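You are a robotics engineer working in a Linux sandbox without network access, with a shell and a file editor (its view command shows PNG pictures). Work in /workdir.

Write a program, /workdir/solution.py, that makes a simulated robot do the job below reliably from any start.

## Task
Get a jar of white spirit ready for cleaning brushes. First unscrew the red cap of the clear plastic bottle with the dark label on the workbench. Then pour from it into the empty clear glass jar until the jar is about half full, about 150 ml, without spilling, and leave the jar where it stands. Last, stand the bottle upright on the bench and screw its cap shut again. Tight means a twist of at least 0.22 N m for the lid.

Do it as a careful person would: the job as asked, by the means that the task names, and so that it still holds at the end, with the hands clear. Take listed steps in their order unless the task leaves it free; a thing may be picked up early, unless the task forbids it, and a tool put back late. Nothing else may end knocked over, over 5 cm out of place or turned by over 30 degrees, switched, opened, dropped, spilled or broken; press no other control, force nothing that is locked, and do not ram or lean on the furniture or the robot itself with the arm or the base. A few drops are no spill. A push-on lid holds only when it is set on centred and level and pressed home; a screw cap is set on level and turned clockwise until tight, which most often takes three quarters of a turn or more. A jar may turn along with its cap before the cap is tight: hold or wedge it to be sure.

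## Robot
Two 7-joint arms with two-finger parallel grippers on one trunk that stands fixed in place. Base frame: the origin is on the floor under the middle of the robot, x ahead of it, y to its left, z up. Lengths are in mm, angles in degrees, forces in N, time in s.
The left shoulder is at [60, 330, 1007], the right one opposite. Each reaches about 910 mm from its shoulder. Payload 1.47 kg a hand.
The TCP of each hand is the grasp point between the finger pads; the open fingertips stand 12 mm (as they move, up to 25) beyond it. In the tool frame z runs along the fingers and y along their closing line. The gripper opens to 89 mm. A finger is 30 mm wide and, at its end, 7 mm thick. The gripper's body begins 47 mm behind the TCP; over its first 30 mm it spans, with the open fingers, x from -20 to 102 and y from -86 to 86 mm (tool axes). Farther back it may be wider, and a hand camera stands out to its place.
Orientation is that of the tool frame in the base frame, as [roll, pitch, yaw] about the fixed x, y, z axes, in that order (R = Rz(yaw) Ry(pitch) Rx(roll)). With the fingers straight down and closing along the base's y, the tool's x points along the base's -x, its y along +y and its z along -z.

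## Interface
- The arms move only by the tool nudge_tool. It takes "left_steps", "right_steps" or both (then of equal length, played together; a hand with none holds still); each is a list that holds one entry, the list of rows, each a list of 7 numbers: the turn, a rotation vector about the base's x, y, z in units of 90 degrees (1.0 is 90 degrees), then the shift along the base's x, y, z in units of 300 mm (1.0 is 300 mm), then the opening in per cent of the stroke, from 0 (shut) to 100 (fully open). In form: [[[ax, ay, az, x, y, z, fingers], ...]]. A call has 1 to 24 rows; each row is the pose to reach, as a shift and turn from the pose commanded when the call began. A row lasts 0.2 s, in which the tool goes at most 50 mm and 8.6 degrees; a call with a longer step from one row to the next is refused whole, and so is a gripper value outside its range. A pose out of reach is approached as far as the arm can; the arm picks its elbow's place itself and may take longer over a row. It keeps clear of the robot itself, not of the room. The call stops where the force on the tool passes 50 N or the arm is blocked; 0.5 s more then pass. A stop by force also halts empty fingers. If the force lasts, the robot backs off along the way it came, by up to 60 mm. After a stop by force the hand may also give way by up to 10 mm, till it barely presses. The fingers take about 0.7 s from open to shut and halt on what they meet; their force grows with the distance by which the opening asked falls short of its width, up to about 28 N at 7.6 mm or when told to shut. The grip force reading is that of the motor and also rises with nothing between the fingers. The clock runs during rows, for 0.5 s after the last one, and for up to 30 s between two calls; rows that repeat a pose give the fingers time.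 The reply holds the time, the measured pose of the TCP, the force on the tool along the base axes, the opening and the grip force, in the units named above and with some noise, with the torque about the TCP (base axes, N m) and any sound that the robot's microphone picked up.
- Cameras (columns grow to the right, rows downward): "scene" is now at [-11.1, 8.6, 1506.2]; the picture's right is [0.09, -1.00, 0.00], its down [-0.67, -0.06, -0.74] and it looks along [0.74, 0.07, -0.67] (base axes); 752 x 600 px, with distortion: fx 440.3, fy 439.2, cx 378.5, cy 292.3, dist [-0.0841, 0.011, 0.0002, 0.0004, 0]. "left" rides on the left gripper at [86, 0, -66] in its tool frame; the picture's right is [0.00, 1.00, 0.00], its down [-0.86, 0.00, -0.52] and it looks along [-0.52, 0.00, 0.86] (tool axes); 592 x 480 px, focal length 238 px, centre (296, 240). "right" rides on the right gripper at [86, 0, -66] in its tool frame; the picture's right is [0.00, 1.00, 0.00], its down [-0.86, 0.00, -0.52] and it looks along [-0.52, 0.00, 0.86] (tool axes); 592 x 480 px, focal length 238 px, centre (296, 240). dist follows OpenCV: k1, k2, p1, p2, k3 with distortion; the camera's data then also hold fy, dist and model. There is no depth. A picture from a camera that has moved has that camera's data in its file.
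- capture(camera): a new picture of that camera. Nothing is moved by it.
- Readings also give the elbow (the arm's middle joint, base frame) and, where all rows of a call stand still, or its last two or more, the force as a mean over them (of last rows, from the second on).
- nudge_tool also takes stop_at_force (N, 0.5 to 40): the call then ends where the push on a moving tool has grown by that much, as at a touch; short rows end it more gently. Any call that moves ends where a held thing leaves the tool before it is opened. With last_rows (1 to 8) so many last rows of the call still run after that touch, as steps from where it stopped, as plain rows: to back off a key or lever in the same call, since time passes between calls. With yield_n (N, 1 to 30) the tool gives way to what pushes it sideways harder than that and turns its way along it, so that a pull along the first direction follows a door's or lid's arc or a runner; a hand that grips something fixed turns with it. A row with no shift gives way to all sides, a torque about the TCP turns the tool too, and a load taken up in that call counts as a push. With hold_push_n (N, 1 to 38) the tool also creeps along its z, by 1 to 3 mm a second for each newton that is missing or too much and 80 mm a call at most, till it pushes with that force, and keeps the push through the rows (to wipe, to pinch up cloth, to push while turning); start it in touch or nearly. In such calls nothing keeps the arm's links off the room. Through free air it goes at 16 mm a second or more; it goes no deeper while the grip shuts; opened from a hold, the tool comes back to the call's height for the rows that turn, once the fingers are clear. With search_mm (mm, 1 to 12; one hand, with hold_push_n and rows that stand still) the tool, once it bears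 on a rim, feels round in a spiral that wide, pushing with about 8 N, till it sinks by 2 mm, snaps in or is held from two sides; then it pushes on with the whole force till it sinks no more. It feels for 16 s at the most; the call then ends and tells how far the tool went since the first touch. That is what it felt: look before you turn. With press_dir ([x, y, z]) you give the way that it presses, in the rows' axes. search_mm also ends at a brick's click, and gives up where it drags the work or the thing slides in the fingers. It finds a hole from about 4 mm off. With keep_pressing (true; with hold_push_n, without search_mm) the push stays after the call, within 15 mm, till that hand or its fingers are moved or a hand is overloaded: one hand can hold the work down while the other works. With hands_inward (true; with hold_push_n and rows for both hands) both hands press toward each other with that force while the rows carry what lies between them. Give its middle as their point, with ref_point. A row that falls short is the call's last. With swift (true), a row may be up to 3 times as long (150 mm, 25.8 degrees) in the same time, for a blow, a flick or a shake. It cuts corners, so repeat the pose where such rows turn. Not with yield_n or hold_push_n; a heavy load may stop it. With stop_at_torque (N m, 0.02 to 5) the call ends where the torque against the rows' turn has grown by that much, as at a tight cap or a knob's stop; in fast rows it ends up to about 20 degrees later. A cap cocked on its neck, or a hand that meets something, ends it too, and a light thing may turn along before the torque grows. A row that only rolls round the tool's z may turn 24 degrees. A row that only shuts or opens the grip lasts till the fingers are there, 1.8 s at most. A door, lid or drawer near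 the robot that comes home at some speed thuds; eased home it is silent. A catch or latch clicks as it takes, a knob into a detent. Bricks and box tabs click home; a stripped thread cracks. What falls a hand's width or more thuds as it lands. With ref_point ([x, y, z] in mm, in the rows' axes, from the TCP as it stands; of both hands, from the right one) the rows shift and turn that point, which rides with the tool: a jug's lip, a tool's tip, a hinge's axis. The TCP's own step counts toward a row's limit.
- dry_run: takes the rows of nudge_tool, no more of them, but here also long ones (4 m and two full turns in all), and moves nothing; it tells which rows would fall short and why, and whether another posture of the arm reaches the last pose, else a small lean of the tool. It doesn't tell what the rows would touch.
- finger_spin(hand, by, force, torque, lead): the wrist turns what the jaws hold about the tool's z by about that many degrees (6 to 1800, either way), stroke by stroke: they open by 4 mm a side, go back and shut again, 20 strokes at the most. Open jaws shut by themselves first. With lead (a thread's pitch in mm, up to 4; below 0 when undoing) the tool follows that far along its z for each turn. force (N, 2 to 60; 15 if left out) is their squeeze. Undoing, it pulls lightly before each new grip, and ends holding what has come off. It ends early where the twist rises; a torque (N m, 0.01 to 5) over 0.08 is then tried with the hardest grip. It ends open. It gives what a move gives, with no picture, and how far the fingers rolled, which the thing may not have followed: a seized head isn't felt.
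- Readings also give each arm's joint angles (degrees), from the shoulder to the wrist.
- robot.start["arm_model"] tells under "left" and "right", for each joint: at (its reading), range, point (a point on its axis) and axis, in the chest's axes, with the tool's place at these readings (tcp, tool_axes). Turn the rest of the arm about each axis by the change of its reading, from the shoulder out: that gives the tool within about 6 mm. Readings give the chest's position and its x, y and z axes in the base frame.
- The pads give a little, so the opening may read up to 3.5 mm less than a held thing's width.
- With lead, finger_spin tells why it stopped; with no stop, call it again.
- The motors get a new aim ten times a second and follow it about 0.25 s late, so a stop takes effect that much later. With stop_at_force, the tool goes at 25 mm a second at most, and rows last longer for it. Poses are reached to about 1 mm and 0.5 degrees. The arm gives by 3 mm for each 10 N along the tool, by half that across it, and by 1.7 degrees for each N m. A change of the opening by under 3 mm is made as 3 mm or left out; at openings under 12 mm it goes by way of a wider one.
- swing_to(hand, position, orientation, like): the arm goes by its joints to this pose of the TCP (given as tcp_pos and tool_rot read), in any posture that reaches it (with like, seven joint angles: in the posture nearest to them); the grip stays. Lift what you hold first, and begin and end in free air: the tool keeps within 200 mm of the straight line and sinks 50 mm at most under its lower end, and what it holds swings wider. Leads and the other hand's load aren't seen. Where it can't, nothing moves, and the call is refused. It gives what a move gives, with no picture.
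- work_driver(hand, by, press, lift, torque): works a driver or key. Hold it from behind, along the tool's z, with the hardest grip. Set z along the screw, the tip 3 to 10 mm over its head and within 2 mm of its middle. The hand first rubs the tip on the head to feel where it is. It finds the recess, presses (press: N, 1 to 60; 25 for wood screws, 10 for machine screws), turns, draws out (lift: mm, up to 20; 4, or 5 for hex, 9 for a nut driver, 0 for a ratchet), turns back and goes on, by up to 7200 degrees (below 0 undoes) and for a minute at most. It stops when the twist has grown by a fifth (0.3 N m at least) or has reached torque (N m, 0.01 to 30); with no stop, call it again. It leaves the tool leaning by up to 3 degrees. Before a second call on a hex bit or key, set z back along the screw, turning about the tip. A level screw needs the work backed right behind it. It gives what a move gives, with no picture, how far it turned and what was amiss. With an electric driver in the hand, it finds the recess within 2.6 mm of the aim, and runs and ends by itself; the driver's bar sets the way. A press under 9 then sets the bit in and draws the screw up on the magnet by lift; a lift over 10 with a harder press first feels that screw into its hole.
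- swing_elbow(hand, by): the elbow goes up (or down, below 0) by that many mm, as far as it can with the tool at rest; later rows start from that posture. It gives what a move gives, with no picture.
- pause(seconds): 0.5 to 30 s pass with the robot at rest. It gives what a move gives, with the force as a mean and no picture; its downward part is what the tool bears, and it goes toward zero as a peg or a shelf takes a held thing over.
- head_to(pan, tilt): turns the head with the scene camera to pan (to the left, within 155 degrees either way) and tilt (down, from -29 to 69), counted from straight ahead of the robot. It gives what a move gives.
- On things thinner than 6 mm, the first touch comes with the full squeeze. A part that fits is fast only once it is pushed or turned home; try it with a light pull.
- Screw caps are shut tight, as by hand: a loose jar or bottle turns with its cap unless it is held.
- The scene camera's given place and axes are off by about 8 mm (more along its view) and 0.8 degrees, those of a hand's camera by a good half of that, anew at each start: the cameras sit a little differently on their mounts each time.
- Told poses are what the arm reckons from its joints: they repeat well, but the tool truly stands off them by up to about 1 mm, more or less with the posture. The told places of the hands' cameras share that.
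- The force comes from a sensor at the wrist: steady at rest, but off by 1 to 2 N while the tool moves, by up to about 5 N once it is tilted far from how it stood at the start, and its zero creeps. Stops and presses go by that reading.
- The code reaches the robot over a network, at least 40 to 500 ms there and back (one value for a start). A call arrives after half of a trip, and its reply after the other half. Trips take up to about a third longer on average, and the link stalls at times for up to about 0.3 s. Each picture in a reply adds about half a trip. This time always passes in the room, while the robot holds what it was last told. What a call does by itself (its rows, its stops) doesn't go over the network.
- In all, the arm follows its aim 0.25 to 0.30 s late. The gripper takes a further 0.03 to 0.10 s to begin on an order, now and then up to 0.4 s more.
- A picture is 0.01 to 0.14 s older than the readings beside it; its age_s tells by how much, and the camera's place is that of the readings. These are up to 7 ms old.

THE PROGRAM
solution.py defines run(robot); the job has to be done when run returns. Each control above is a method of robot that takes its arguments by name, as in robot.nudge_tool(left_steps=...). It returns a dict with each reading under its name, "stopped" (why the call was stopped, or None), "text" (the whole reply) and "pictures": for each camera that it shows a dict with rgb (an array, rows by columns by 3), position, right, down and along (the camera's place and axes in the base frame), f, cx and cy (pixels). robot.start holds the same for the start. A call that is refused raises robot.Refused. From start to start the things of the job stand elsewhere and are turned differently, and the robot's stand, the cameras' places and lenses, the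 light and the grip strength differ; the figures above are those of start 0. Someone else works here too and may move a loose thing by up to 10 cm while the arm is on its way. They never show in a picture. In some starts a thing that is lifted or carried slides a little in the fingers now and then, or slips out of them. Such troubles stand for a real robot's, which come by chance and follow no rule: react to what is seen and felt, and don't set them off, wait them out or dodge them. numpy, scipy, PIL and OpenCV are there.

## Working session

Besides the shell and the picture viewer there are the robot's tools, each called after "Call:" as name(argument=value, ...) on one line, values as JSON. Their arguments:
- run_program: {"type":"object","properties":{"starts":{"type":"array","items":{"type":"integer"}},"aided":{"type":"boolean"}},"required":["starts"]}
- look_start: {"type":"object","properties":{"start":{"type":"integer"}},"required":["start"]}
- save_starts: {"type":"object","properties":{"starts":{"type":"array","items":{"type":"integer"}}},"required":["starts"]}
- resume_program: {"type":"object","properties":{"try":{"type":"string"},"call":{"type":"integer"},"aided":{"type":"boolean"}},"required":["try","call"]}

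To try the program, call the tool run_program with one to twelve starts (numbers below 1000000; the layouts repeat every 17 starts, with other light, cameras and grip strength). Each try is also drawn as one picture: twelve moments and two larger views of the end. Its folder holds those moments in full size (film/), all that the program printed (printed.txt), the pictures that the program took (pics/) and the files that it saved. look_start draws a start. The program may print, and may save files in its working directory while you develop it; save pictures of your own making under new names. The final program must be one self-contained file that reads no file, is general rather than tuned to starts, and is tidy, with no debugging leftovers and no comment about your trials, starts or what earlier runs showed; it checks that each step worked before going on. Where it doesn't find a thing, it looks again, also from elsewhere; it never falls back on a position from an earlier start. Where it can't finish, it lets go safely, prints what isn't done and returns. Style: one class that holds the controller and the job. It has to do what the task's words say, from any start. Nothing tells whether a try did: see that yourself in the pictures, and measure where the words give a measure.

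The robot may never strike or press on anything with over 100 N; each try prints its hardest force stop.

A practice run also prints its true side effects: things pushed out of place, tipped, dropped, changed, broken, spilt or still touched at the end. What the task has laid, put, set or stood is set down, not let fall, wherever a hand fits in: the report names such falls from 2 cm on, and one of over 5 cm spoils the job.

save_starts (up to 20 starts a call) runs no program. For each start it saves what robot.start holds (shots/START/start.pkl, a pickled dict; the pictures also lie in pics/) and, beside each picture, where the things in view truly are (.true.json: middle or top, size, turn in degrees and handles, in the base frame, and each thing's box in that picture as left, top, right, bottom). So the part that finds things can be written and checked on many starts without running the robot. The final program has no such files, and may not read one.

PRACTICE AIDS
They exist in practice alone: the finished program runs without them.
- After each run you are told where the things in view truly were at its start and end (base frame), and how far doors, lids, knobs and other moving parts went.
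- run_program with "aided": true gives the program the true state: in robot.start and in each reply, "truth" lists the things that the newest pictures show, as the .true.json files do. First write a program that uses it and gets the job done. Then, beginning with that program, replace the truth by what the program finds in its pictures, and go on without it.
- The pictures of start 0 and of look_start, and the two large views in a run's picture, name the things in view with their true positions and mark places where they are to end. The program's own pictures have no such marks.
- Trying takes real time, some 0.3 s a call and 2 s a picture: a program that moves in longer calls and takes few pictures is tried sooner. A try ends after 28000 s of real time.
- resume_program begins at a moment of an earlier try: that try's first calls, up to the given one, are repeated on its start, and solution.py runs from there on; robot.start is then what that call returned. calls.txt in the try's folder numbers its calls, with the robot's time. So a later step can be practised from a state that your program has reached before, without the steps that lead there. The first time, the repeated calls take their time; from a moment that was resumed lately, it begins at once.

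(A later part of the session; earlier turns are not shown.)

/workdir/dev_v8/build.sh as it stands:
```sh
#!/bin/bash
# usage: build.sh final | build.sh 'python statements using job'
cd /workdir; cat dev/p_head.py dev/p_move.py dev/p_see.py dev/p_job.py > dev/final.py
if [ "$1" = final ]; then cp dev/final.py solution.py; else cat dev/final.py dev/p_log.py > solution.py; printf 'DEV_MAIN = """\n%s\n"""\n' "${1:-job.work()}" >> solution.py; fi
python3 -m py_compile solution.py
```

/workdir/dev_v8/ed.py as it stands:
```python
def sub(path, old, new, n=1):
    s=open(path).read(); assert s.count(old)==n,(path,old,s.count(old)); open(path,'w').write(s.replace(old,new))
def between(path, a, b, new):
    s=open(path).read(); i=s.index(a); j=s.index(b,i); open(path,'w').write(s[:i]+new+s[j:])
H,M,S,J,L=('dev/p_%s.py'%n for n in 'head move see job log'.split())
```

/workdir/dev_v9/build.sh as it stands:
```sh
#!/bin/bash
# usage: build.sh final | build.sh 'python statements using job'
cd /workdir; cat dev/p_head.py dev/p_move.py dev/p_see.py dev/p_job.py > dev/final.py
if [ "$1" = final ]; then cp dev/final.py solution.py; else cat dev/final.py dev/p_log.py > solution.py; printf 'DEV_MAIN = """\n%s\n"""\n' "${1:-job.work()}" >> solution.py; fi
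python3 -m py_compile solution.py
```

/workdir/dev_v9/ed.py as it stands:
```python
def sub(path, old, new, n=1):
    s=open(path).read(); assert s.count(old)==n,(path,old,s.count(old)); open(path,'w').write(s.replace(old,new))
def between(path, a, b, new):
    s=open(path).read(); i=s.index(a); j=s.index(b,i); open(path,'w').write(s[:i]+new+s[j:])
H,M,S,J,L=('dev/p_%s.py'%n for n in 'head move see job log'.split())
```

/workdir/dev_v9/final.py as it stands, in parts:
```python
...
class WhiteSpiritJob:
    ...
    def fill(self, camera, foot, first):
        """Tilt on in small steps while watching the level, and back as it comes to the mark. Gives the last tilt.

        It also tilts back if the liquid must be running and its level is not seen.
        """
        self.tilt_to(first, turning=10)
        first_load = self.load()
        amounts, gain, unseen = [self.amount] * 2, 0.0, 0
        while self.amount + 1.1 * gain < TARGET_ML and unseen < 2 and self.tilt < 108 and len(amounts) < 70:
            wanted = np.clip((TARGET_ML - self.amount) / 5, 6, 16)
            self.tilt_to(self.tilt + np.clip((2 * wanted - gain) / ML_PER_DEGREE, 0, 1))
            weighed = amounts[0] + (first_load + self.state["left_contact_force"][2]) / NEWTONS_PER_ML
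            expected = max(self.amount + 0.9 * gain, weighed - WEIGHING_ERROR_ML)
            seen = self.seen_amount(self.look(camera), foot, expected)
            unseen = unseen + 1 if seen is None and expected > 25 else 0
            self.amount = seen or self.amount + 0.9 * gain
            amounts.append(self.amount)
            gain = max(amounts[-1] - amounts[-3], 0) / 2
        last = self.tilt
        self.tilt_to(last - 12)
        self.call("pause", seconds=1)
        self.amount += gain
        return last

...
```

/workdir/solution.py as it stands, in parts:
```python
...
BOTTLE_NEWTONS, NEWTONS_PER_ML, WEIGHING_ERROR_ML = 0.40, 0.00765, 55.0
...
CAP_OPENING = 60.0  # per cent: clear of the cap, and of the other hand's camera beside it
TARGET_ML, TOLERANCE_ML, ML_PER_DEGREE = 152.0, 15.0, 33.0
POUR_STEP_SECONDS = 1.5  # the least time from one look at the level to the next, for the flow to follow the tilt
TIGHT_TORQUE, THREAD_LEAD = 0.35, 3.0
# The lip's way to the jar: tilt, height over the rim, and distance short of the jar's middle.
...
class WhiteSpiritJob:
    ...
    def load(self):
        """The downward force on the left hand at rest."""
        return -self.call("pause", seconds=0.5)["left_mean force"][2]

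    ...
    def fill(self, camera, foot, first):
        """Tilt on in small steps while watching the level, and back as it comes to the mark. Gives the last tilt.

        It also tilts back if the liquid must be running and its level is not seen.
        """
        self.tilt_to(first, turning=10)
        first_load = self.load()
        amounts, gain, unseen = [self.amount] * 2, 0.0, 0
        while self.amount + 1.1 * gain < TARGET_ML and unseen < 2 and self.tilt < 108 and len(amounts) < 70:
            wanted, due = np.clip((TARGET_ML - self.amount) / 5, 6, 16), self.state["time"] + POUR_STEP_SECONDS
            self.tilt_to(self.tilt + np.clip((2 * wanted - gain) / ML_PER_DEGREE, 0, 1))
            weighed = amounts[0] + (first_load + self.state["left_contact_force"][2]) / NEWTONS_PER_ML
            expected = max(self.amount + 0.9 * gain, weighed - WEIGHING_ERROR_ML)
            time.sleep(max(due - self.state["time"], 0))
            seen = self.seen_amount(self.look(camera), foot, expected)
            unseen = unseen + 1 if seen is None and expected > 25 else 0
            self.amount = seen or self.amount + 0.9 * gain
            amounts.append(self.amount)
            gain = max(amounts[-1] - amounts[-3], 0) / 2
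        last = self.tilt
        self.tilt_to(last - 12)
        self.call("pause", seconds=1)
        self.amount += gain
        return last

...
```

```bash
cd /workdir && cat dev/p_see.py; cat dev/p_log.py
```

```text
    # ------------------------------------------------------------------ cameras

    @staticmethod
    def balance(rgb):
        """Gains that take the cast out of a camera's colours, going by the bench as the most yellow thing in view."""
        colours = rgb[rgb[..., 0] < 250].astype(float)
        yellow = colours[:, 1] - colours[:, 2]
        wood = np.median(colours[yellow >= np.percentile(yellow, 96)], axis=0)
        gains = BENCH_HUE * wood[0] / np.maximum(wood, 1)
        return gains if np.all(np.abs(gains - 1) < 0.35) else 1.0

    def view_of(self, camera, picture):
        """A picture with its camera's place and axes, corrected for its cast and the way it sits on its mount."""
        axes = np.array([picture["right"], picture["down"], picture["along"]], float)
        shift, twist = self.mounts.get(camera, (np.zeros(3), np.eye(3)))
        rgb = np.minimum(picture["rgb"] * self.gains.get(camera, 1.0) + 0.5, 255).astype(np.uint8)
        return dict(picture, camera=camera, rgb=rgb, position=picture["position"] + shift @ axes, axes=twist @ axes)

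    def look(self, camera):
        return self.view_of(camera, self.call("capture", camera=camera)["pictures"][camera])

    @staticmethod
    def project(view, points):
        local = (points - view["position"]) @ view["axes"].T
        flat = local[..., :2] / np.maximum(local[..., 2:], 1.0)
        if view.get("dist") is not None:
            square = np.minimum((flat ** 2).sum(-1, keepdims=True), 3.0)
            flat = flat * (1 + view["dist"][0] * square + view["dist"][1] * square ** 2)
        return flat * [view["f"], view.get("fy", view["f"])] + [view["cx"] - 0.5, view["cy"] - 0.5]

    def sample(self, view, image, points):
        """The image's values at a two-dimensional array of points; zero outside the picture."""
        pixels = self.project(view, points).astype(np.float32)
        return cv2.remap(image, pixels[..., 0], pixels[..., 1], cv2.INTER_LINEAR)

    def calibrate(self, hand, picture):
        """Find how a hand's camera sits on its mount from the outline of the open fingers."""
        told = self.view_of(None, picture)
        tcp, tool = self.pose(hand)
        points, ahead = [], []
        for side in (1, -1):
            for first, last, count in FINGER_EDGES:
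                piece = np.linspace(first, last, count) * [1, side, 1]
                points.append(piece)
                ahead.append(piece + 0.01 * side * (piece[-1] - piece[0]))
        points, ahead = (tcp + np.vstack(p) @ tool.T for p in (points, ahead))
        along = self.project(told, ahead) - self.project(told, points)
        outward = along[:, ::-1] * [-1, 1] / np.linalg.norm(along, axis=1, keepdims=True)
        red = cv2.GaussianBlur(picture["rgb"][..., 0].astype(np.float32), (0, 0), 0.7)

        def value(pixels):
            return map_coordinates(red, [pixels[..., 1], pixels[..., 0]], order=1, mode="nearest")

        def outline(mount):
            twist = Rotation.from_rotvec(mount[3:], degrees=True).as_matrix()
            return self.project(dict(told, axes=twist @ told["axes"]), points - mount[:3] @ told["axes"])

        steps = np.arange(-18, 18.1, 1.5)
        shifts = np.stack(np.meshgrid(steps, steps, steps), -1).reshape(-1, 3)
        pixels = self.project(told, points - (shifts @ told["axes"])[:, None])
        outer, inner = value(pixels + 2.5 * outward), value(pixels - 2.5 * outward)
        mount = np.r_[shifts[((outer - inner) / (outer + inner + 20)).mean(1).argmax()], 0, 0, 0]
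        offsets = np.arange(-4, 4.01, 0.25)
        for _ in range(2):
            pixels = outline(mount)
            profile = value(pixels[:, None] + offsets[:, None] * outward[:, None])
            slope = np.maximum(np.gradient(profile, axis=1), 0) ** 2 + 1e-6
            edge = pixels + (slope @ offsets / slope.sum(1))[:, None] * outward
            clear = profile[:, -1] > 1.5 * profile[:, 0] + 25
            fit = least_squares(lambda m: np.r_[((outline(m) - edge) * outward).sum(1)[clear], 2 * m[3:]],
                                mount, loss="soft_l1", f_scale=0.5)
            mount = fit.x
        if clear.mean() > 0.7 and np.median(np.abs(fit.fun)) < 0.6:
            self.mounts[hand] = mount[:3], Rotation.from_rotvec(mount[3:], degrees=True).as_matrix()

    # ------------------------------------------------------------------ finding the bottle

    @staticmethod
    def redness(view):
        """How strongly red each pixel is, whatever white glare lies on it; zero away from pure reds."""
        red, green, blue = cv2.split(cv2.GaussianBlur(view["rgb"].astype(np.float32), (0, 0), 0.6))
        strength = red - green - 0.5 * np.abs(green - blue)
        pure = (strength > 0.17 * red + 10) & (green - blue < 0.42 * (red - green))
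        return np.maximum(strength, 0) * cv2.dilate(pure.astype(np.uint8), np.ones((5, 5), np.uint8))

    @staticmethod
    def woodiness(view):
        red, green, blue = cv2.split(cv2.medianBlur(view["rgb"], 3).astype(np.float32))
        wood = (red > 70) & (green > 0.6 * red) & (green < 1.05 * red) & (blue < 0.55 * red)
        return wood.astype(np.float32)

    @staticmethod
    def extents(pixels):
        """How far a set of pixels reaches in each of 16 directions."""
        return (pixels @ circle(16)[:, :2].T).max(0)

    def red_patches(self, view, thinnest=0.0):
        """The extents of all red patches, each with its edge where the red has faded by half.

        Slivers under so many pixels high, such as show through the bottle's neck, are left out.
        """
        red, around = self.redness(view), np.ones((5, 5), np.uint8)
        mask = (red > np.maximum(0.5 * cv2.dilate(red, around), 10)).astype(np.uint8)
        if thinnest:
            mask = cv2.morphologyEx(mask, cv2.MORPH_OPEN, np.ones((int(thinnest) | 1, 3), np.uint8))
        count, labels = cv2.connectedComponents(cv2.dilate(mask, around))
        pixels, labels = np.argwhere(mask)[:, ::-1], labels[mask > 0]
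        patches = (pixels[labels == label] for label in range(1, count))
        return [self.extents(patch) + 0.9 for patch in patches if len(patch) >= 40]

    def fit_outline(self, sightings, outline, guess, slack, axes=None):
        """Place a round red thing so that it fits the patches in (view, extents) sightings.

        The guess of its foot may be off by slack along each of the axes, the first of which is the
        thing's own; without them it stands upright. Gives the foot and the misfit.
        """
        axes = facing(0, 0) if axes is None else axes
        shape = np.vstack([height * UP + radius * heading(np.linspace(-half, half, 33) - 90)
                           for height, radius, half in outline]) @ np.roll(axes, -1, axis=1).T
        compass = circle(16)[:, :2]

        def misfits(x):
            parts = []
            for (view, patch), (bloat, *aim) in zip(sightings, x[3:].reshape(-1, 3)):
                loose = (5.0 if view["camera"] == "scene" else 1.5) * (len(sightings) > 1)
                pixels = np.clip(self.project(view, guess + axes @ x[:3] + shape), -0.9, view["rgb"].shape[1::-1])
                parts.append(self.extents(pixels) + 0.5 * bloat + loose * compass @ aim - patch)
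            return np.concatenate(parts)

        x = np.zeros(3 + 3 * len(sightings))
        for loss in ("linear", "soft_l1"):
            x = least_squares(lambda x: np.r_[misfits(x), x[:3] / slack, x[3:]], x, loss=loss, f_scale=0.7).x
        size = np.mean([patch[0] + patch[8] for _, patch in sightings])
        return guess + axes @ x[:3], np.sqrt(np.mean(misfits(x) ** 2)) / (0.5 + 0.015 * size)

    def spot_red(self, view, outline, guess, slack, axes=None):
        """The foot of a round red thing within twice the slack of a guess, and its sighting; or two Nones."""
        best, least, limits = (None, None), np.inf, [0.0]
        if axes is not None:
            distance = np.linalg.norm(guess + outline[0][0] * axes[:, 0] - view["position"])
            limits = np.array([0.6, 0.85, 1.1]) * min((outline[-1][0] - outline[0][0]) * view["f"] / distance, 13)
        for patch in (patch for thinnest in limits for patch in self.red_patches(view, thinnest)):
            foot, misfit = self.fit_outline([(view, patch)], outline, guess, np.array(slack), axes)
            stray = np.linalg.norm(foot - guess) / max(slack)
            if misfit < 1.5 and stray < 2 and misfit + 0.4 * stray < least:
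                best, least = (foot, (view, patch)), misfit + 0.4 * stray
        return best

    def spot_neck(self, view):
        """The standing open bottle's foot, from the thin red ring that its neck shows from above, or None."""
        grid = self.level_grid(self.bottle, 8, 8, 0.25, RING_OUTLINE[0][0]).reshape(-1, 1, 3)
        red = np.minimum(self.redness(view) / 40, 1)
        inside, on, outside = (self.sample(view, red, grid + radius * circle(48)) for radius in (11, 16, 21))
        scores = np.maximum(on - np.maximum(inside, outside), 0).mean(1)
        if scores.max() < 0.17:
            return None
        middle = np.average(grid[:, 0], axis=0, weights=np.maximum(scores - 0.85 * scores.max(), 0))
        return np.r_[middle[:2], self.bottle[2]]

    def shows_label(self, view, foot):
        """Whether something other than bare bench stands where the bottle's label would be."""
        nearer = np.array([0, 17, 34])[:, None, None] * heading(bearing(view["position"] - foot))
        points = foot + nearer + np.linspace(50, 120, 15)[:, None] * UP
        return self.sample(view, self.woodiness(view), points).mean(1).min() < 0.4

    def search_bottle(self, views):
        """The foot of a capped bottle that at least two of the views agree on, or None."""
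        found = []
        for view in views:
            for patch in self.red_patches(view):
                ray = np.r_[((patch[0] - patch[8]) / 2 - view["cx"]) / view["f"],
                            ((patch[4] - patch[12]) / 2 - view["cy"]) / view["f"], 1] @ view["axes"]
                cap = view["position"] + ray * view["f"] * CAP_WIDTH / (patch[:8] + patch[8:]).min()
                foot, misfit = self.fit_outline([(view, patch)], CAPPED_OUTLINE, cap - 232 * UP, 300)
                if misfit < 1.5 and span(foot) < 1200:
                    found.append((view, patch, foot, misfit))
        best, best_score = None, 1.0
        for _, _, foot, _ in found:
            near = {id(v): (v, p) for v, p, f, _ in sorted(found, key=lambda s: -s[3])
                    if np.linalg.norm(f - foot) < 0.2 * np.linalg.norm(f - v["position"])}
            foot, misfit = self.fit_outline(list(near.values()), CAPPED_OUTLINE, foot, 300)
            labels = sum(self.shows_label(view, foot) for view, _ in near.values())
            if misfit < 1.5 and labels - misfit / 2 > best_score:
                best, best_score = foot, labels - misfit / 2
        return best

    # ------------------------------------------------------------------ finding the jar and the bench

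    def level_grid(self, middle, half_x, half_y, step, height):
        x, y = np.meshgrid(np.arange(-half_x, half_x + 0.1, step), np.arange(-half_y, half_y + 0.1, step))
        return np.stack([x + middle[0], y + middle[1], np.full_like(x, self.bench + height)], -1)

    def rim_scores(self, view, grid):
        """How clearly a thin dark ring of the rim's size shows on bare bench round each grid point."""
        step = grid[0, 1, 0] - grid[0, 0, 0]
        grey = view["rgb"][..., :2].mean(-1, dtype=np.float32)
        light = cv2.GaussianBlur(np.log(self.sample(view, grey, grid) + 10), (0, 0), 1.5 / step)
        wood = self.sample(view, self.woodiness(view), grid)

        def at(image, offset):
            shift = np.array([[1, 0, -offset[0] / step], [0, 1, -offset[1] / step]])
            return cv2.warpAffine(image, shift, image.shape[::-1])

        lines = []
        for way in circle(24):
            inner, outer = (RIM_RADIUS - 7) * way, (RIM_RADIUS + 7) * way
            dip = np.minimum(at(light, inner), at(light, outer)) - at(light, RIM_RADIUS * way)
            lines.append(np.tanh(np.maximum(dip, 0) / 0.15) * at(wood, inner) * at(wood, outer))
        return np.mean(lines, axis=0)

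    def spot_jar(self, view, near, reach):
        """The jar's foot within reach of a point and how clearly it shows, from one view."""
        grid = self.level_grid(near, reach + 42, reach + 42, 1.0, RIM_HEIGHT)
        scores = cv2.GaussianBlur(self.rim_scores(view, grid), (0, 0), 1.0)[42:-42, 42:-42]
        return grid[42:-42, 42:-42].reshape(-1, 3)[scores.argmax()] - RIM_HEIGHT * UP, scores.max()

    def track_jar(self, view, slack):
        """Where this view shows the jar, or None. Follows the jar if it has moved by more than slack."""
        for reach, least in ((130, 0.33), (14, 0.18)):
            foot, score = self.spot_jar(view, self.jar, reach)
            if score > least:
                if span(foot - self.jar) > slack:
                    self.jar = foot
                return foot
        return None

    def aim_scene_camera(self, view, reach):
        """Turn the head's camera on its mount so that it sees the jar where a hand's camera does."""
        foot, score = self.spot_jar(view, self.jar, reach)
        if score > 0.3:
            seen, true = (view["axes"] @ (p + RIM_HEIGHT * UP - view["position"]) for p in (foot, self.jar))
            twist = Rotation.align_vectors([seen], [true])[0].as_matrix()
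            self.mounts["scene"] = np.zeros(3), twist @ self.mounts.get("scene", (0, np.eye(3)))[1]
        return score > 0.3

    def check_jar(self, slack=12):
        """A view by the head's camera, aimed first if the jar was hidden so far, and what track_jar makes of it."""
        if not self.scene_aimed:
            self.scene_aimed = self.aim_scene_camera(self.look("scene"), 45)
        view = self.look("scene")
        return view, self.track_jar(view, slack)

    def search_jar(self, views):
        """The jar's foot anywhere within the arms' reach, or None."""
        grid = self.level_grid((720, 0), 380, 760, 2.0, RIM_HEIGHT)
        votes = np.zeros(grid.shape[:2], np.float32)
        for view in views:
            width = 45 if view["camera"] == "scene" else 11
            votes += cv2.dilate(np.maximum(self.rim_scores(view, grid) - 0.1, 0), np.ones((width, width), np.uint8))
        near = grid.reshape(-1, 3)[cv2.blur(votes, (9, 9)).argmax()]
        foot, score = max((self.spot_jar(view, near, 25) for view in views if view["camera"] != "scene"),
                          key=lambda spot: spot[1])
        return foot if score > 0.33 else None

    def shows_wall(self, view, foot):
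        """Whether the white arms leave this view of the jar's near wall free, with some room to spare."""
        arc = (JAR_RADIUS + 10) * heading(bearing(view["position"] - foot) + np.arange(-60, 61, 10))
        white = (view["rgb"][..., 2] > 0.64 * view["rgb"][..., 0]).astype(np.float32)
        return self.sample(view, white, foot + arc + np.arange(0, 70, 8)[:, None, None] * UP).mean() < 0.03

    def near_side(self, view, foot, radius, heights):
        """The logarithm of the brightness along arcs on the jar's near side, one row for each height."""
        light = np.log(cv2.GaussianBlur(view["rgb"][..., 0].astype(np.float32), (0, 0), 0.6) + 10)
        arc = radius * heading(bearing(view["position"] - foot) + np.arange(-40, 41, 5))
        return self.sample(view, light, foot + arc + heights[:, None, None] * UP)

    def settle_foot(self, view, foot):
        """Set the jar's foot right by the uppermost line that its neck shows in a flat view."""
        heights = RIM_HEIGHT + np.arange(-5, 13, 0.5)
        below, on, above = (self.near_side(view, foot, RIM_RADIUS, heights + gap) for gap in (-2, 0, 2))
        dark = np.clip((below + above) / 2 - on, -0.1, 0.1).mean(1)
        lines = heights[dark > max(0.4 * dark.max(), 0.015)]
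        return foot + (lines[lines > lines[-1] - 2.6].mean() - UPPER_RIM_HEIGHT) * UP if len(lines) else foot

    def seen_amount(self, view, foot, expected):
        """The millilitres in the jar, from the dark near edge of the liquid's surface, or None.

        The farther an edge lies from the expected amount, the clearer it has to be.
        """
        levels = np.arange(JAR_FLOOR + 3, 82, 0.5)
        amounts = (levels - JAR_FLOOR) * np.pi * JAR_INNER_RADIUS ** 2 / 1000
        below, above = (self.near_side(view, foot, JAR_INNER_RADIUS, levels + gap) for gap in (-2, 2))
        contrast = np.clip(below - above, -0.1, 0.12).mean(1)
        scores = contrast - 0.0005 * np.maximum(np.abs(amounts - expected) - 15, 0)
        best = scores.argmax()
        if scores[best] < 0.04:
            return None
        edge = np.maximum(contrast - 0.6 * contrast[best], 0) * (np.abs(levels - levels[best]) < 4)
        return np.average(amounts, weights=edge)

    def map_bench(self, views):
        """Work out how far each point lies from the bench's edge and from other things on it."""
        grid = self.level_grid((700, -50), 350, 550, 5.0, 0)
        wood = np.max([cv2.blur(self.sample(view, self.woodiness(view), grid), (5, 5)) for view in views], axis=0)
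        bare = (wood > 0.5) | (span(grid - self.bottle) < 45) | (span(grid - self.jar) < 45)
        room = 5.0 * cv2.distanceTransform(np.pad(bare, 1).astype(np.uint8), cv2.DIST_L2, 5)[1:-1, 1:-1]
        self.spots, self.room = grid[::2, ::2].reshape(-1, 3), room[::2, ::2].ravel()



# ---- development logging (not part of the final program)
import time as _time, pickle as _pickle
np.set_printoptions(precision=1, suppress=True, linewidth=250)
class Logged(WhiteSpiritJob):
    n = 0
    def call(self, name, **kw):
        t0 = _time.time(); before = self.state.get("time", 0); self.n += 1
        try: r = super().call(name, **kw)
        except Exception as e:
            self.n -= 1; print("REFUSED", name, e); raise
        hand = kw.get("hand") or next((h for h in HANDS if f"{h}_steps" in kw), "left" if name == "pause" else None)
        s = self.state; line = f"#{self.n} [{_time.time()-t0:.0f}s] t={s['time']} {name} {hand or kw.get('camera','')}"
        if name == "dry_run": line += " " + r["text"][-300:].replace("\n", " | ")
        elif hand:
            line += f" p={s[hand+'_tcp_pos']} F={r.get(hand+'_mean force') or s[hand+'_contact_force']} w={s['left_grip_width']}/{s['right_grip_width']} q={np.round(s[hand+'_joint angles']).astype(int).tolist()}"
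            extra = {k: v for k, v in r.items() if not k.startswith(("left_", "right_", "chest", "head", "stopped")) and k not in ("text", "pictures", "truth", "time") and "joints allow" not in k}
            if r["stopped"]: line += " STOP: " + r["stopped"].split("; the commanded")[0]
            if extra: line += f" {extra}"
        if r.get("truth") and name == "capture":
            line += " TRUE " + " ".join(f"{t['name'][-6:].strip()}={[int(v) for v in t['centre']]}/{t.get('tilt')}" for t in r["truth"] if t['name'][-3:] in ('tle', 'jar', 'lid'))
        print(line, flush=True); return r
def _trace(name, show):
    def f(self, *a, **k):
        r = getattr(WhiteSpiritJob, name)(self, *a, **k); print("   ", name, show(self, r), flush=True); return r
    setattr(Logged, name, f)
_trace("survey", lambda s, r: (s.bottle, s.jar, list(s.mounts)))
_trace("check_bottle", lambda s, r: (s.bottle, round(float(r[1]), 1)))
_trace("grip_body", lambda s, r: (s.bottle, s.azimuth))
_trace("track_jar", lambda s, r: (r, s.jar))
_trace("aim_scene_camera", lambda s, r: bool(r))
_trace("find_neck", lambda s, r: (bool(r), s.bottle))
_trace("find_cap", lambda s, r: r)
_trace("lower_cap", lambda s, r: bool(r))
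_trace("lift_bottle", lambda s, r: (round(s.contents), round(float(s.spilling_tilt(s.contents)), 1)))
_trace("find_mouth", lambda s, r: (bool(r), s.mouth))
_trace("plan_pour", lambda s, r: s.pour_way)
for _n in ("choose_station", "way_round_jar", "cap_shift"): _trace(_n, lambda s, r: r)
_trace("watch_jar", lambda s, r: (r[0]["camera"], r[1]))
_trace("measure_amount", lambda s, r: round(float(s.amount), 1))
_trace("weigh", lambda s, r: round(float(r)))
_trace("seen_amount", lambda s, r: (r if r is None else round(float(r), 1), "tilt", round(float(s.tilt), 1)))
_trace("fill", lambda s, r: (round(float(s.amount), 1), r))
_trace("cap_height", lambda s, r: r)
_trace("spot_neck", lambda s, r: r)
_trace("cap_is_down", lambda s, r: bool(r))
_trace("shows_wall", lambda s, r: bool(r))
def run(robot):
    warnings.filterwarnings("ignore", message="Gimbal lock")
    print("real start", _time.strftime("%H:%M:%S")); job = Logged(robot)
    exec(DEV_MAIN, dict(globals(), job=job, robot=robot))
    print("real end", _time.strftime("%H:%M:%S"), " " * 1500)
```

```bash
cd /workdir && sed -n 150,420p dev/p_job.py
```

```text
            if not seen:
                raise RuntimeError("the jar is not where it was")
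            view = self.look("scene")
            still = span(self.spot_jar(view, self.jar, 35)[0] - before) < 4
            self.scene_aimed = still and self.aim_scene_camera(view, 35)
            if self.scene_aimed or clearness < 0.3:
                return

    def choose_grip(self, view):
        """Raise the left hand's grip as far as its camera needs to see the ring on the bottle's neck."""
        position, tool = self.pose("left")
        height, _, depth = (view["position"] - position) @ tool
        in_sight = height - np.tan(np.radians(11)) * (depth + BODY_DEPTH + RING_OUTLINE[0][1])
        grip = max(BODY_GRIP, RING_HEIGHT - in_sight)
        self.mouth = self.fresh_mouth = np.array([BOTTLE_HEIGHT - grip, 0, -BODY_DEPTH])

    def grip_body(self):
        """Take the capped bottle's body with the left hand, unless it turns out to stand elsewhere."""
        self.travel("right", self.over(self.bottle, 70), 310)
        if self.check_bottle("right", 3)[1] > 30:
            return
        self.sight_jar()
        from_above, moved = self.check_bottle("right", 3)
        margins, azimuths = self.workroom(self.bottle[None])
        if moved > 30 or margins[0] < 0:
            return
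        self.azimuth = azimuths[0]
        self.move("left", self.at_body(back=150, lift=130), self.at_body(back=110))
        from_beside, moved = self.check_bottle("left", 5)
        if moved < 15:
            self.bottle = self.fit_outline([from_above, from_beside], CAPPED_OUTLINE, self.bottle, 50)[0]
            self.bench = self.jar[2] = self.bottle[2]
            self.choose_grip(from_beside[0])
            self.move("left", self.at_body(back=55), speed=150)
            if self.check_bottle("right")[1] < 8:
                self.move("left", self.at_body(), speed=90)
                self.empty_force = self.load()
                return self.take_hold("left", 2 * BOTTLE_RADIUS, "bottle")
        self.withdraw("left")

    def take_bottle(self):
        """Get the bottle into the left hand at a place where the right hand reaches its cap from above."""
        for _ in range(8):
            try:
                if self.workroom(self.bottle[None])[0][0] < 0:
                    self.fetch_bottle()
                else:
                    self.grip_body()
            except RuntimeError as trouble:
                print(f"Looking again, as {trouble}.")
                for hand in HANDS[::-1]:
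                    self.withdraw(hand)
                self.survey([])
            if self.holds("left", 2 * BOTTLE_RADIUS):
                return
        raise RuntimeError("the bottle could not be taken")

    def wait_aside(self, hand):
        self.travel(hand, (np.array(READY[hand][0], float), facing(*READY[hand][1:])), 310)

    def rest(self, hand):
        """Take the empty hand to its waiting pose, and the arm back into its working posture."""
        self.openings[hand] = 100.0
        with suppress(RuntimeError):
            self.wait_aside(hand)
        self.swing(hand, *READY[hand])

    def withdraw(self, hand):
        """Set down what the hand carries, let go, back out and return to the waiting pose."""
        if self.carried[hand] and self.state[f"{hand}_grip_width"] > 20:
            if self.carried[hand] == BODY_GRIP and self.tilt > 5:
                raise RuntimeError("the bottle would fall over if it were let go")
            if self.carried[hand] == LOOSE_GRIP:
                self.step_aside()
            self.set_down(hand)
        self.carried[hand] = None
        self.grip(hand, max(self.openings[hand], 100.0 if hand == "left" else CAP_OPENING))
        position, tool = self.aims[hand]
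        if position[2] < self.bench + 275:
            self.move(hand, (position - 75 * tool[:, 2], tool), speed=150)
        if hand == "right":
            self.roll_wrist(hand, POSTURES[hand][6])
        self.rest(hand)

    # ------------------------------------------------------------------ the cap

    def cap_shift(self, view, otherwise):
        """How far the held cap is seen to sit from its usual place in the right hand, or else the given shift."""
        position, tool = self.pose("right")
        usual = position - CAP_GRIP * UP
        foot, _ = self.spot_red(view, CAP_OUTLINE, usual, (13, 1, 8), facing(bearing(tool[:, 1]) + 90, 0))
        return otherwise if foot is None else foot - usual

    def sight_neck(self, expected_shift):
        """With the cap held over the neck, see both in one picture. Gives the cap's shift in the hand."""
        view = self.look("right")
        neck = self.spot_neck(view)
        if neck is not None:
            self.bottle = neck
        return self.cap_shift(view, expected_shift)

    def grip_cap(self):
        """Come down on the closed cap and shut the right hand's fingers on it."""
        self.openings["right"] = CAP_OPENING
        position, tool = self.over(self.bottle, 35)
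        self.move("right", (position, tool))
        foot, _ = self.spot_red(self.look("right"), CAPPED_OUTLINE, self.bottle, (0.3, 15, 15))
        if foot is None:
            raise RuntimeError("the cap is not seen on the bottle")
        self.move("right", *((foot + (CAP_GRIP + lift) * UP, tool) for lift in (25, 0)), speed=80)
        self.take_hold("right", CAP_WIDTH, "cap")

    def spin_cap(self, by, **options):
        reply = self.call("finger_spin", hand="right", by=by, lead=float(np.sign(by) * THREAD_LEAD), **options)
        self.aims["right"] = self.pose("right")
        self.openings["right"] = CAP_OPENING if self.state["right_finger_force"] < 5 else 0.0
        return reply

    def cap_height(self):
        """Look at the neck past the open fingers. Gives how far the cap stands over its closed place, or None."""
        self.grip("right", CAP_OPENING)
        self.hover(self.bottle)
        foot, _ = self.spot_red(self.look("right"), CAPPED_OUTLINE, self.bottle, (15, 3, 3))
        return None if foot is None or foot[2] < self.bottle[2] - 6 else foot[2] - self.bottle[2]

    def unscrew(self, loose=False):
        """Turn the cap off its thread, unless it is loose, and lift it. Gives the hand's place as it came free."""
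        for _ in range(3):
            if loose or "come off" in (self.spin_cap(-720, force=40)["stopped"] or ""):
                seated, tool = self.aims["right"]
                self.carried["right"] = LOOSE_GRIP
                if not self.move("right", (seated + 12 * UP, tool), speed=25, stop_at_force=8):
                    self.move("right", (seated + 45 * UP, tool), speed=100)
                    return seated
                self.carried["right"], loose = None, False
                self.move("right", (seated, tool), speed=25)
        raise RuntimeError("the cap does not come off")

    def round_cap(self):
        """Bring the open fingers down round the cap that rests on the neck."""
        self.move("right", (self.bottle + self.cap_way[0] - 3 * UP, self.aims["right"][1]), speed=60)

    def retake_cap(self):
        """Take the cap off the neck again, whether it lies loose on it or has caught the thread."""
        self.round_cap()
        self.take_hold("right", CAP_WIDTH, "cap")
        self.unscrew(loose=True)

    def uncap(self):
        """Unscrew the cap and lift it, noting the way back onto the neck."""
        self.grip_cap()
        seated = self.unscrew()
        self.find_neck()
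        shift = self.sight_neck(np.zeros(3))
        self.cap_way = seated - self.bottle, shift, self.state["right_joint angles"][6]
        for _ in range(4):
            if self.holds("right", CAP_WIDTH) or self.cap_height() is None:
                return
            self.retake_cap()
        raise RuntimeError("the cap keeps slipping back onto the neck")

    def cap_is_down(self, seated, shift):
        """Whether the held cap has sunk onto the neck, and has not merely been pushed up into the fingers."""
        if not self.holds("right", CAP_WIDTH):
            raise RuntimeError("the cap has slipped")
        pushed = self.cap_shift(self.look("right"), shift) - shift
        return self.aims["right"][0][2] + max(pushed[2], 0) < seated[2] + 3

    def lower_cap(self, hanging=0.0):
        """Set the cap, held over the neck and about so much lower than at first, on it and let go.

        It feels for the way in if the cap lands on the lip. Tells whether the cap sits.
        """
        offset, first_shift, _ = self.cap_way
        shift = self.sight_neck(first_shift - hanging * UP)
        seated, tool = self.bottle + offset + first_shift - shift, self.aims["right"][1]
        above = seated * [1, 1, 0] + max(seated[2] + 22, self.bench + BOTTLE_HEIGHT + 30) * UP
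        self.move("right", (above + 10 * UP, tool), (above, tool), speed=80)
        self.move("right", (seated - 6 * UP, tool), speed=10, stop_at_force=3)
        searches = [4, 8]
        while not self.cap_is_down(seated, shift):
            if not searches:
                self.move("right", self.shifted("right", 10 * UP), (above + 10 * UP, tool), speed=60)
                return False
            self.move("right", wait=0.6, hold_push_n=8, search_mm=searches.pop(0), press_dir=[0, 0, -1])
        self.carried["right"] = None
        self.grip("right", CAP_OPENING)
        return True

    def seat_cap(self):
        """Put the cap back on the neck the way it came off."""
        self.hover(self.bottle)
        self.roll_wrist("right", np.clip(self.cap_way[2], -150, 150))
        if not self.holds("right", CAP_WIDTH):
            raise RuntimeError("the cap has slipped")
        if not self.lower_cap():
            raise RuntimeError("the cap does not go onto the neck")

    def screw_cap(self):
        """Turn the seated cap tight. If it doesn't go all the way down its thread, take it off again."""
        self.round_cap()
        rolled = 0.0
        for _ in range(2):
            reply = self.spin_cap(720, force=30, torque=TIGHT_TORQUE)
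            rolled += reply["fingers rolled"]
            if reply["stopped"]:
                break
        height = self.cap_height()
        if "torque asked for" in (reply["stopped"] or "") and rolled > 180 and height is not None and height < 6:
            return
        self.retake_cap()
        raise RuntimeError("the cap has not screwed home")

    def close_bottle(self):
        """Stand the bottle, get the cap onto its neck from wherever it is, and screw it tight."""
        if self.holds("right", CAP_WIDTH):
            self.stand_bottle()
            self.seat_cap()
        elif self.carried["left"] or self.cap_height() is None:
            self.regain_cap()
        self.screw_cap()

    # ------------------------------------------------------------------ a cap that has slipped

    def at_loose_cap(self, foot, back=0.0):
        """The right hand's pose for the cap on the bench: slanted if it lies far, else with its back to a near jar."""
        line = foot - self.shoulders["right"]
        if span(line) > 630:
            tool = facing(bearing(line), 50)
        else:
            tool = facing(bearing(foot - self.jar if span(foot - self.jar) < 160 else line), 90)
        return foot + LOOSE_GRIP * UP - back * tool[:, 2], tool

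    def find_cap(self):
        """The place of the cap on the bench, looking from more places while it is not seen."""
        for views in self.lookouts():
            for view in views:
                foot, _ = self.spot_red(view, LOOSE_OUTLINE, self.bottle, (1, 250, 250))
                if foot is not None and span(self.spots[self.room > 0] - foot).min() < 15:
                    return foot
        raise RuntimeError("the cap is not seen on the bench")

    def grip_loose_cap(self):
        self.take_hold("right", CAP_WIDTH, "cap")
        self.carried["right"] = LOOSE_GRIP

    def pick_cap(self):
        """Close in on the cap on the bench, looking again on the way, and grip it."""
        foot = self.find_cap()
        self.openings["right"] = CAP_OPENING
        position, tool = self.at_loose_cap(foot, back=150)
        self.travel("right", (position, tool), 200)
        for back in (60, 0):
            foot, _ = self.spot_red(self.look("right"), LOOSE_OUTLINE, foot, (2, 55, 55))
            if foot is None:
                raise RuntimeError("the cap is not where it was")
            if self.move("right", (foot + LOOSE_GRIP * UP - back * tool[:, 2], tool), stop_at_force=6):
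                raise RuntimeError("something is in the way to the cap")
        self.grip_loose_cap()

    def turn_cap_over(self):
        """Rest the upturned cap on the bottle's mouth, take it again from the side and roll it over onto the neck."""
        if not self.move("right", self.shifted("right", -30 * UP), speed=12, stop_at_force=3):
            raise RuntimeError("the bottle's mouth was not felt under the cap")
        self.carried["right"] = None
        self.grip("right", CAP_OPENING)
        azimuth, grip = self.azimuth + 105, self.bottle + (BOTTLE_HEIGHT + 6) * UP
        aside = grip + 70 * UP - 130 * heading(azimuth)
        first, halfway, last = (facing(azimuth, 20 - roll / 4.5) @ turn(UP, 180 - roll) for roll in (0, 90, 180))
        self.move("right", self.shifted("right", 60 * UP), (aside + 40 * UP, halfway), (aside, first))
        self.move("right", (grip - 60 * first[:, 2], first), (grip, first), speed=80)
```

```bash
cd /workdir && cat dev/t_seq.py dev/t_end.py; ls runs | tail -5; python3 dev/t_seq.py 039 2>&1 | tail -30
```

```text
import sys,glob,re
for a in sys.argv[1:]:
  for r in sorted(glob.glob(f'runs/{a}_start*')):
    L=open(r+'/printed.txt').read().split('\n'); on=None; t=0; out=[]; cam=''; F=None; F0=None
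    for l in L:
        m=re.search(r' t=([\d.]+) (\w+) (\w*)',l)
        if m:
            t=float(m[1])
            f=re.search(r'F=\[[-\d.]+, [-\d.]+, ([-\d.]+)\]',l)
            if f and m[3]=='left':
                F=float(f[1])
                if m[2]=='pause' and not out: F0=F
        m=re.search(r'lift_bottle \((\d+), ([\d.]+)',l)
        if m: on=float(m[2]); c=m[1]
        m=re.search(r"watch_jar \('(\w+)",l)
        if m and not out: cam=m[1]
        m=re.search(r"seen_amount \((\S+), 'tilt', ([\d.]+)",l)
        if m and on:
            v='-' if m[1]=='None' else '%d'%float(m[1])
            if float(m[2])>30: out.append((t,float(m[2])-on,v,(F-F0)/.00765))
            else: out.append((t,None,v,0))
    if out:
        p=[o for o in out if o[1] is not None]; dt=(p[min(5,len(p)-1)][0]-p[0][0])/min(5,len(p)-1)
        print(r[5:],cam,c,'dt %.1f'%dt,' '.join(f'{o[1]:.1f}:{o[2]}({o[3]:.0f})' if o[1] is not None else f'=> {o[2]}' for o in out))
"""Independent check of the level at the end of a try, in the last film frame and the pictures after the pour."""
import sys,glob,json,re,os
exec(open('dev/final.py').read())
from PIL import Image
JARS={0:(646,0),1:(725,244),2:(664,284),3:(715,193),4:(658,14),5:(547,304),6:(671,130),7:(778,324),8:(765,191),9:(596,41),10:(624,236),11:(709,26),12:(641,259),13:(746,174),14:(726,216),15:(552,-50),16:(621,-13)}
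tiles=[]
for a in sys.argv[1:]:
  for r in sorted(glob.glob(f'runs/{a}_start*')):
    n=int(r.split('start')[1]); j=WhiteSpiritJob.__new__(WhiteSpiritJob); j.mounts={}; j.bench=780.; j.gains={c:j.balance(np.array(Image.open(f'{r}/pics/000_{c}.png').convert('RGB'))) for c in ('scene','left','right')}
    js=sorted(glob.glob(r+'/pics/*_scene.json'))[-1]; pic=json.load(open(js))
    own=np.array(Image.open(js[:-4]+'png').convert('RGB')); H,W=own.shape[:2]
    fr=np.array(Image.open(sorted(glob.glob(r+'/film/*'))[-1]).convert('RGB')); cols=np.where(fr.max((0,2))>0)[0]; rows=np.where(fr.max((1,2))>0)[0]
    fr=cv2.resize(fr[rows[0]:rows[-1]+1,cols[0]:cols[-1]+1],(W,H),interpolation=cv2.INTER_CUBIC)
    out=[]
    for im in (own,fr):
        v=j.view_of('scene',dict(pic,rgb=im)); foot,sc=j.spot_jar(v,np.r_[JARS[n%17],780.],35)
        am=j.seen_amount(v,foot,150) if sc>.2 else None; out.append(am and round(float(am)))
    said=re.findall(r'about (\d+) ml',open(r+'/printed.txt').read())
    print(r,'measured (own scene picture, last frame)',out,'said',said)
    c=j.project(v,foot+55*UP).astype(int); t=cv2.resize(fr[c[1]-36:c[1]+36,c[0]-28:c[0]+28],None,fx=4,fy=4,interpolation=cv2.INTER_CUBIC)
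    cv2.putText(t,f'{n}: {out}',(4,18),0,.55,(255,255,255),2); tiles.append(t)
while len(tiles)%6: tiles.append(tiles[0]*0)
Image.fromarray(np.vstack([np.hstack(tiles[k:k+6]) for k in range(0,len(tiles),6)])).save('/tmp/a.png')
039_start307
039_start308
039_start309
039_start310
039_start311
039_start208 scene 383 dt 2.0 0.0:-(-25) 0.9:-(14) 1.9:-(54) 2.9:17(67) 3.6:43(67) 3.9:57(67) 4.3:75(106) 4.7:94(119) 4.8:109(132) 4.8:107(152) 5.2:120(158) 5.4:123(184) 5.5:141(171) => 144
039_start216 right 399 dt 1.3 -0.1:-(-9) 0.9:-(-22) 1.9:-(-22) 2.8:-(-35) 3.8:-(-9) 4.8:-(17) 5.7:27(30) 6.3:43(-9) 6.6:61(30) 7.1:82(69) 7.3:100(43) 7.3:111(108) 7.4:120(95) 7.5:120(108) 7.7:138(95) 7.8:137(108) 7.9:142(108) 8.2:158(148) => 163
039_start300 scene 420 dt 1.3 -0.1:-(-20) 0.9:-(7) 1.9:-(-7) 2.8:20(20) 3.5:39(85) 3.9:56(46) 4.3:76(72) 4.6:90(111) 4.9:111(137) 4.9:115(135) 4.9:127(163) 5.1:132(124) 5.2:141(137) 5.3:152(163) => 150
039_start307 right 382 dt 1.4 0.0:-(-7) 1.0:-(20) 1.9:19(46) 2.6:-(59) 3.2:55(59) 3.6:66(85) 4.0:78(137) 4.5:98(111) 4.7:118(150) 4.7:132(161) 4.7:138(169) 4.7:149(176) => 159
039_start308 right 386 dt 1.3 0.0:-(22) 1.0:-(-17) 1.9:19(35) 2.6:29(22) 3.1:53(101) 3.6:68(88) 4.0:83(88) 4.3:88(101) 4.8:117(101) 4.8:127(136) 4.8:134(146) 4.9:140(140) 5.1:153(153) => 166
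039_start309 right 395 dt 1.3 -0.1:-(1) 0.9:-(27) 1.9:-(1) 2.8:-(27) 3.8:22(27) 4.4:44(54) 4.7:65(67) 5.1:77(80) 5.5:100(106) 5.5:104(106) 5.7:122(132) 5.7:127(145) 5.8:139(145) 5.9:139(158) 6.0:146(145) 6.3:152(171) => 170
039_start310 scene 365 dt 1.4 0.0:-(42) 0.9:18(29) 1.6:29(42) 2.2:45(55) 2.7:61(68) 3.2:79(94) 3.6:97(81) 3.7:110(107) 3.7:120(133) 3.7:129(146) 3.8:133(133) 4.0:138(133) 4.2:145(120) 4.4:152(146) => 160
039_start311 right 403 dt 1.4 0.0:-(-12) 1.0:-(1) 2.0:-(-25) 2.9:28(67) 3.5:43(54) 3.8:69(54) 4.1:78(80) 4.5:93(93) 4.9:115(145) 4.9:126(122) 4.9:126(133) 5.0:138(132) 5.2:147(145) => 159
```

```bash
cd /workdir && grep -n -B2 -A1 "seen_amount" runs/039_start309/printed.txt | cut -c1-150 | sed -n 1,40p; grep -n "sleep" solution.py; sed -n 60,80p runs/039_start309/calls.txt | cut -c1-200
```

```text
109-#69 [10s] t=124.5 nudge_tool left p=[718.1, 313.1, 907.6] F=[0.4, -0.8, -2.7] w=72.9/34.5 q=[54, 98, -96, 117, -23, -70, 24]
110-#70 [15s] t=124.5 capture right TRUE bottle=[716, 325, 908]/84 sh jar=[715, 193, 834]/0 lid=[609, -271, 1069]/0
111:    seen_amount (None, 'tilt', 85.5)
112-#71 [12s] t=126.2 nudge_tool left p=[717.6, 312.0, 908.8] F=[0.4, -0.4, -2.5] w=72.9/34.5 q=[54, 98, -97, 117, -24, -70, 23]
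113-#72 [5s] t=126.2 capture right TRUE bottle=[716, 324, 909]/86 sh jar=[715, 193, 834]/0 lid=[609, -270, 1069]/0
114:    seen_amount (None, 'tilt', 86.5)
115-#73 [22s] t=127.3 nudge_tool left p=[718.3, 313.1, 910.2] F=[0.3, -0.4, -2.7] w=72.9/34.5 q=[54, 98, -97, 117, -25, -70, 23]
116-#74 [15s] t=127.3 capture right TRUE bottle=[716, 325, 910]/86 sh jar=[715, 193, 834]/0 lid=[609, -271, 1069]/0
117:    seen_amount (None, 'tilt', 87.5)
118-#75 [22s] t=128.7 nudge_tool left p=[717.4, 312.2, 911.9] F=[0.3, -0.6, -2.5] w=72.9/34.5 q=[54, 98, -98, 117, -25, -69, 22]
119-#76 [10s] t=128.7 capture right TRUE bottle=[716, 324, 913]/88 sh jar=[715, 193, 834]/0 lid=[609, -271, 1069]/0
120:    seen_amount (None, 'tilt', 88.4)
121-#77 [19s] t=129.8 nudge_tool left p=[718.0, 311.9, 912.6] F=[0.4, -0.6, -2.5] w=72.9/34.5 q=[54, 98, -98, 117, -25, -69, 22]
122-#78 [13s] t=129.8 capture right TRUE bottle=[716, 324, 913]/88 sh jar=[715, 193, 834]/0 lid=[609, -271, 1069]/0
123:    seen_amount (22.7, 'tilt', 89.4)
124-#79 [20s] t=131.2 nudge_tool left p=[718.3, 312.3, 913.1] F=[0.7, -0.7, -2.3] w=72.9/34.5 q=[54, 98, -98, 117, -25, -69, 22]
125-#80 [8s] t=131.2 capture right TRUE bottle=[716, 324, 914]/89 sh jar=[715, 193, 834]/0 lid=[609, -271, 1069]/0
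126:    seen_amount (44.0, 'tilt', 90.0)
127-#81 [22s] t=132.3 nudge_tool left p=[718.3, 312.4, 914.5] F=[0.6, -0.6, -2.2] w=72.9/34.5 q=[55, 98, -98, 117, -26, -69, 22]
128-#82 [15s] t=132.3 capture right TRUE bottle=[717, 325, 915]/89 sh jar=[715, 193, 834]/0 lid=[609, -271, 1069]/0
129:    seen_amount (65.2, 'tilt', 90.3)
130-#83 [21s] t=133.7 nudge_tool left p=[718.4, 311.9, 914.8] F=[0.4, -0.6, -2.1] w=72.9/34.5 q=[55, 98, -98, 117, -26, -68, 22]
131-#84 [8s] t=133.7 capture right TRUE bottle=[717, 324, 916]/90 sh jar=[715, 193, 834]/0 lid=[609, -271, 1069]/0
132:    seen_amount (77.5, 'tilt', 90.7)
133-#85 [22s] t=134.8 nudge_tool left p=[717.6, 311.6, 915.4] F=[0.3, -0.7, -1.9] w=72.9/34.5 q=[55, 98, -98, 117, -26, -68, 21]
134-#86 [14s] t=134.8 capture right TRUE bottle=[716, 324, 916]/90 sh jar=[715, 193, 834]/0 lid=[609, -271, 1069]/0
135:    seen_amount (100.8, 'tilt', 91.1)
136-#87 [21s] t=136.3 nudge_tool left p=[717.7, 311.7, 915.8] F=[0.4, -0.7, -1.9] w=72.9/34.5 q=[55, 98, -99, 117, -26, -68, 21]
137-#88 [8s] t=136.3 capture right TRUE bottle=[716, 324, 917]/90 sh jar=[715, 193, 834]/0 lid=[609, -271, 1069]/0
138:    seen_amount (104.7, 'tilt', 91.1)
139-#89 [22s] t=137.3 nudge_tool left p=[717.7, 311.7, 915.8] F=[0.3, -0.8, -1.7] w=72.9/34.5 q=[55, 98, -99, 117, -26, -68, 21]
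140-#90 [18s] t=137.3 capture right TRUE bottle=[716, 324, 917]/90 sh jar=[715, 193, 834]/0 lid=[609, -271, 1069]/0
141:    seen_amount (122.1, 'tilt', 91.3)
142-#91 [23s] t=138.8 nudge_tool left p=[717.7, 311.7, 915.8] F=[0.4, -0.7, -1.6] w=72.9/34.5 q=[55, 98, -99, 117, -26, -68, 21]
143-#92 [5s] t=138.8 capture right TRUE bottle=[716, 324, 917]/90 sh jar=[715, 193, 834]/0 lid=[609, -271, 1069]/0
144:    seen_amount (127.5, 'tilt', 91.3)
145-#93 [23s] t=139.8 nudge_tool left p=[717.7, 311.6, 916.4] F=[0.4, -0.7, -1.6] w=72.9/34.5 q=[55, 98, -99, 117, -26, -68, 21]
146-#94 [17s] t=139.8 capture right TRUE bottle=[716, 324, 917]/90 sh jar=[715, 193, 834]/0 lid=[609, -271, 1069]/0
147:    seen_amount (139.0, 'tilt', 91.4)
148-#95 [17s] t=141.3 nudge_tool left p=[717.7, 311.6, 916.3] F=[0.4, -0.6, -1.5] w=72.9/34.5 q=[55, 98, -99, 117, -26, -68, 21]
1119:            time.sleep(max(due - self.state["time"], 0))
60 117.0 s nudge_tool
61 117.2 s capture
62 117.4 s capture
63 119.6 s nudge_tool
64 121.0 s nudge_tool
65 121.3 s capture
66 121.6 s capture
67 122.5 s nudge_tool
68 123.7 s pause
69 124.5 s nudge_tool
70 125.3 s capture
71 126.2 s nudge_tool
72 126.4 s capture
73 127.3 s nudge_tool
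74 127.8 s capture
75 128.7 s nudge_tool
76 128.9 s capture
77 129.8 s nudge_tool
78 130.3 s capture
79 131.2 s nudge_tool
80 131.4 s capture
```

```bash
cd /workdir && cp -r dev dev_v10 && python3 - <<'E'
import sys; sys.path.insert(0,'dev')
from ed import *
sub(H,'import time\n','')
sub(H,'TARGET_ML, TOLERANCE_ML, ML_PER_DEGREE = 152.0, 15.0, 33.0\n','TARGET_ML, TOLERANCE_ML, ML_PER_DEGREE = 150.0, 15.0, 33.0\n')
sub(H,'POUR_STEP_SECONDS = 1.5  # the least time from one look at the level to the next, for the flow to follow the tilt\n','')
sub(J,'''            wanted, due = np.clip((TARGET_ML - self.amount) / 5, 6, 16), self.state["time"] + POUR_STEP_SECONDS
''','''            wanted = np.clip((TARGET_ML - self.amount) / 5, 6, 16)
''')
sub(J,'''            weighed = amounts[0] + (first_load + self.state["left_contact_force"][2]) / NEWTONS_PER_ML
''','''            weighed = amounts[0] + (first_load - self.load()) / NEWTONS_PER_ML
''')
sub(J,'''            time.sleep(max(due - self.state["time"], 0))
''','')
sub(J,'''        It also tilts back if the liquid must be running and its level is not seen.
''','''        The weighing after each step gives the flow time to follow the tilt, and shows when the liquid must be
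        running: if its level is not seen then, the bottle is tilted back as well.
''')
E
dev/build.sh && sed -n '/def fill/,/return last/p' solution.py && python3 dev/mock.py | grep -c "job is done"
```

```text
    def fill(self, camera, foot, first):
        """Tilt on in small steps while watching the level, and back as it comes to the mark. Gives the last tilt.

        The weighing after each step gives the flow time to follow the tilt, and shows when the liquid must be
        running: if its level is not seen then, the bottle is tilted back as well.
        """
        self.tilt_to(first, turning=10)
        first_load = self.load()
        amounts, gain, unseen = [self.amount] * 2, 0.0, 0
        while self.amount + 1.1 * gain < TARGET_ML and unseen < 2 and self.tilt < 108 and len(amounts) < 70:
            wanted = np.clip((TARGET_ML - self.amount) / 5, 6, 16)
            self.tilt_to(self.tilt + np.clip((2 * wanted - gain) / ML_PER_DEGREE, 0, 1))
            weighed = amounts[0] + (first_load - self.load()) / NEWTONS_PER_ML
            expected = max(self.amount + 0.9 * gain, weighed - WEIGHING_ERROR_ML)
            seen = self.seen_amount(self.look(camera), foot, expected)
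            unseen = unseen + 1 if seen is None and expected > 25 else 0
            self.amount = seen or self.amount + 0.9 * gain
            amounts.append(self.amount)
            gain = max(amounts[-1] - amounts[-3], 0) / 2
        last = self.tilt
        self.tilt_to(last - 12)
        self.call("pause", seconds=1)
        self.amount += gain
        return last
0Traceback (most recent call last):
  File "/workdir/dev/mock.py", line 62, in <module>
    m=Mock(i); time.sleep=lambda s:(m.flow(s),setattr(m,'t',m.t+s)); B0=m.B.copy(); j=Job(m); j.corner=None; j.work()
               ^^^^
NameError: name 'time' is not defined. Did you forget to import 'time'?
```

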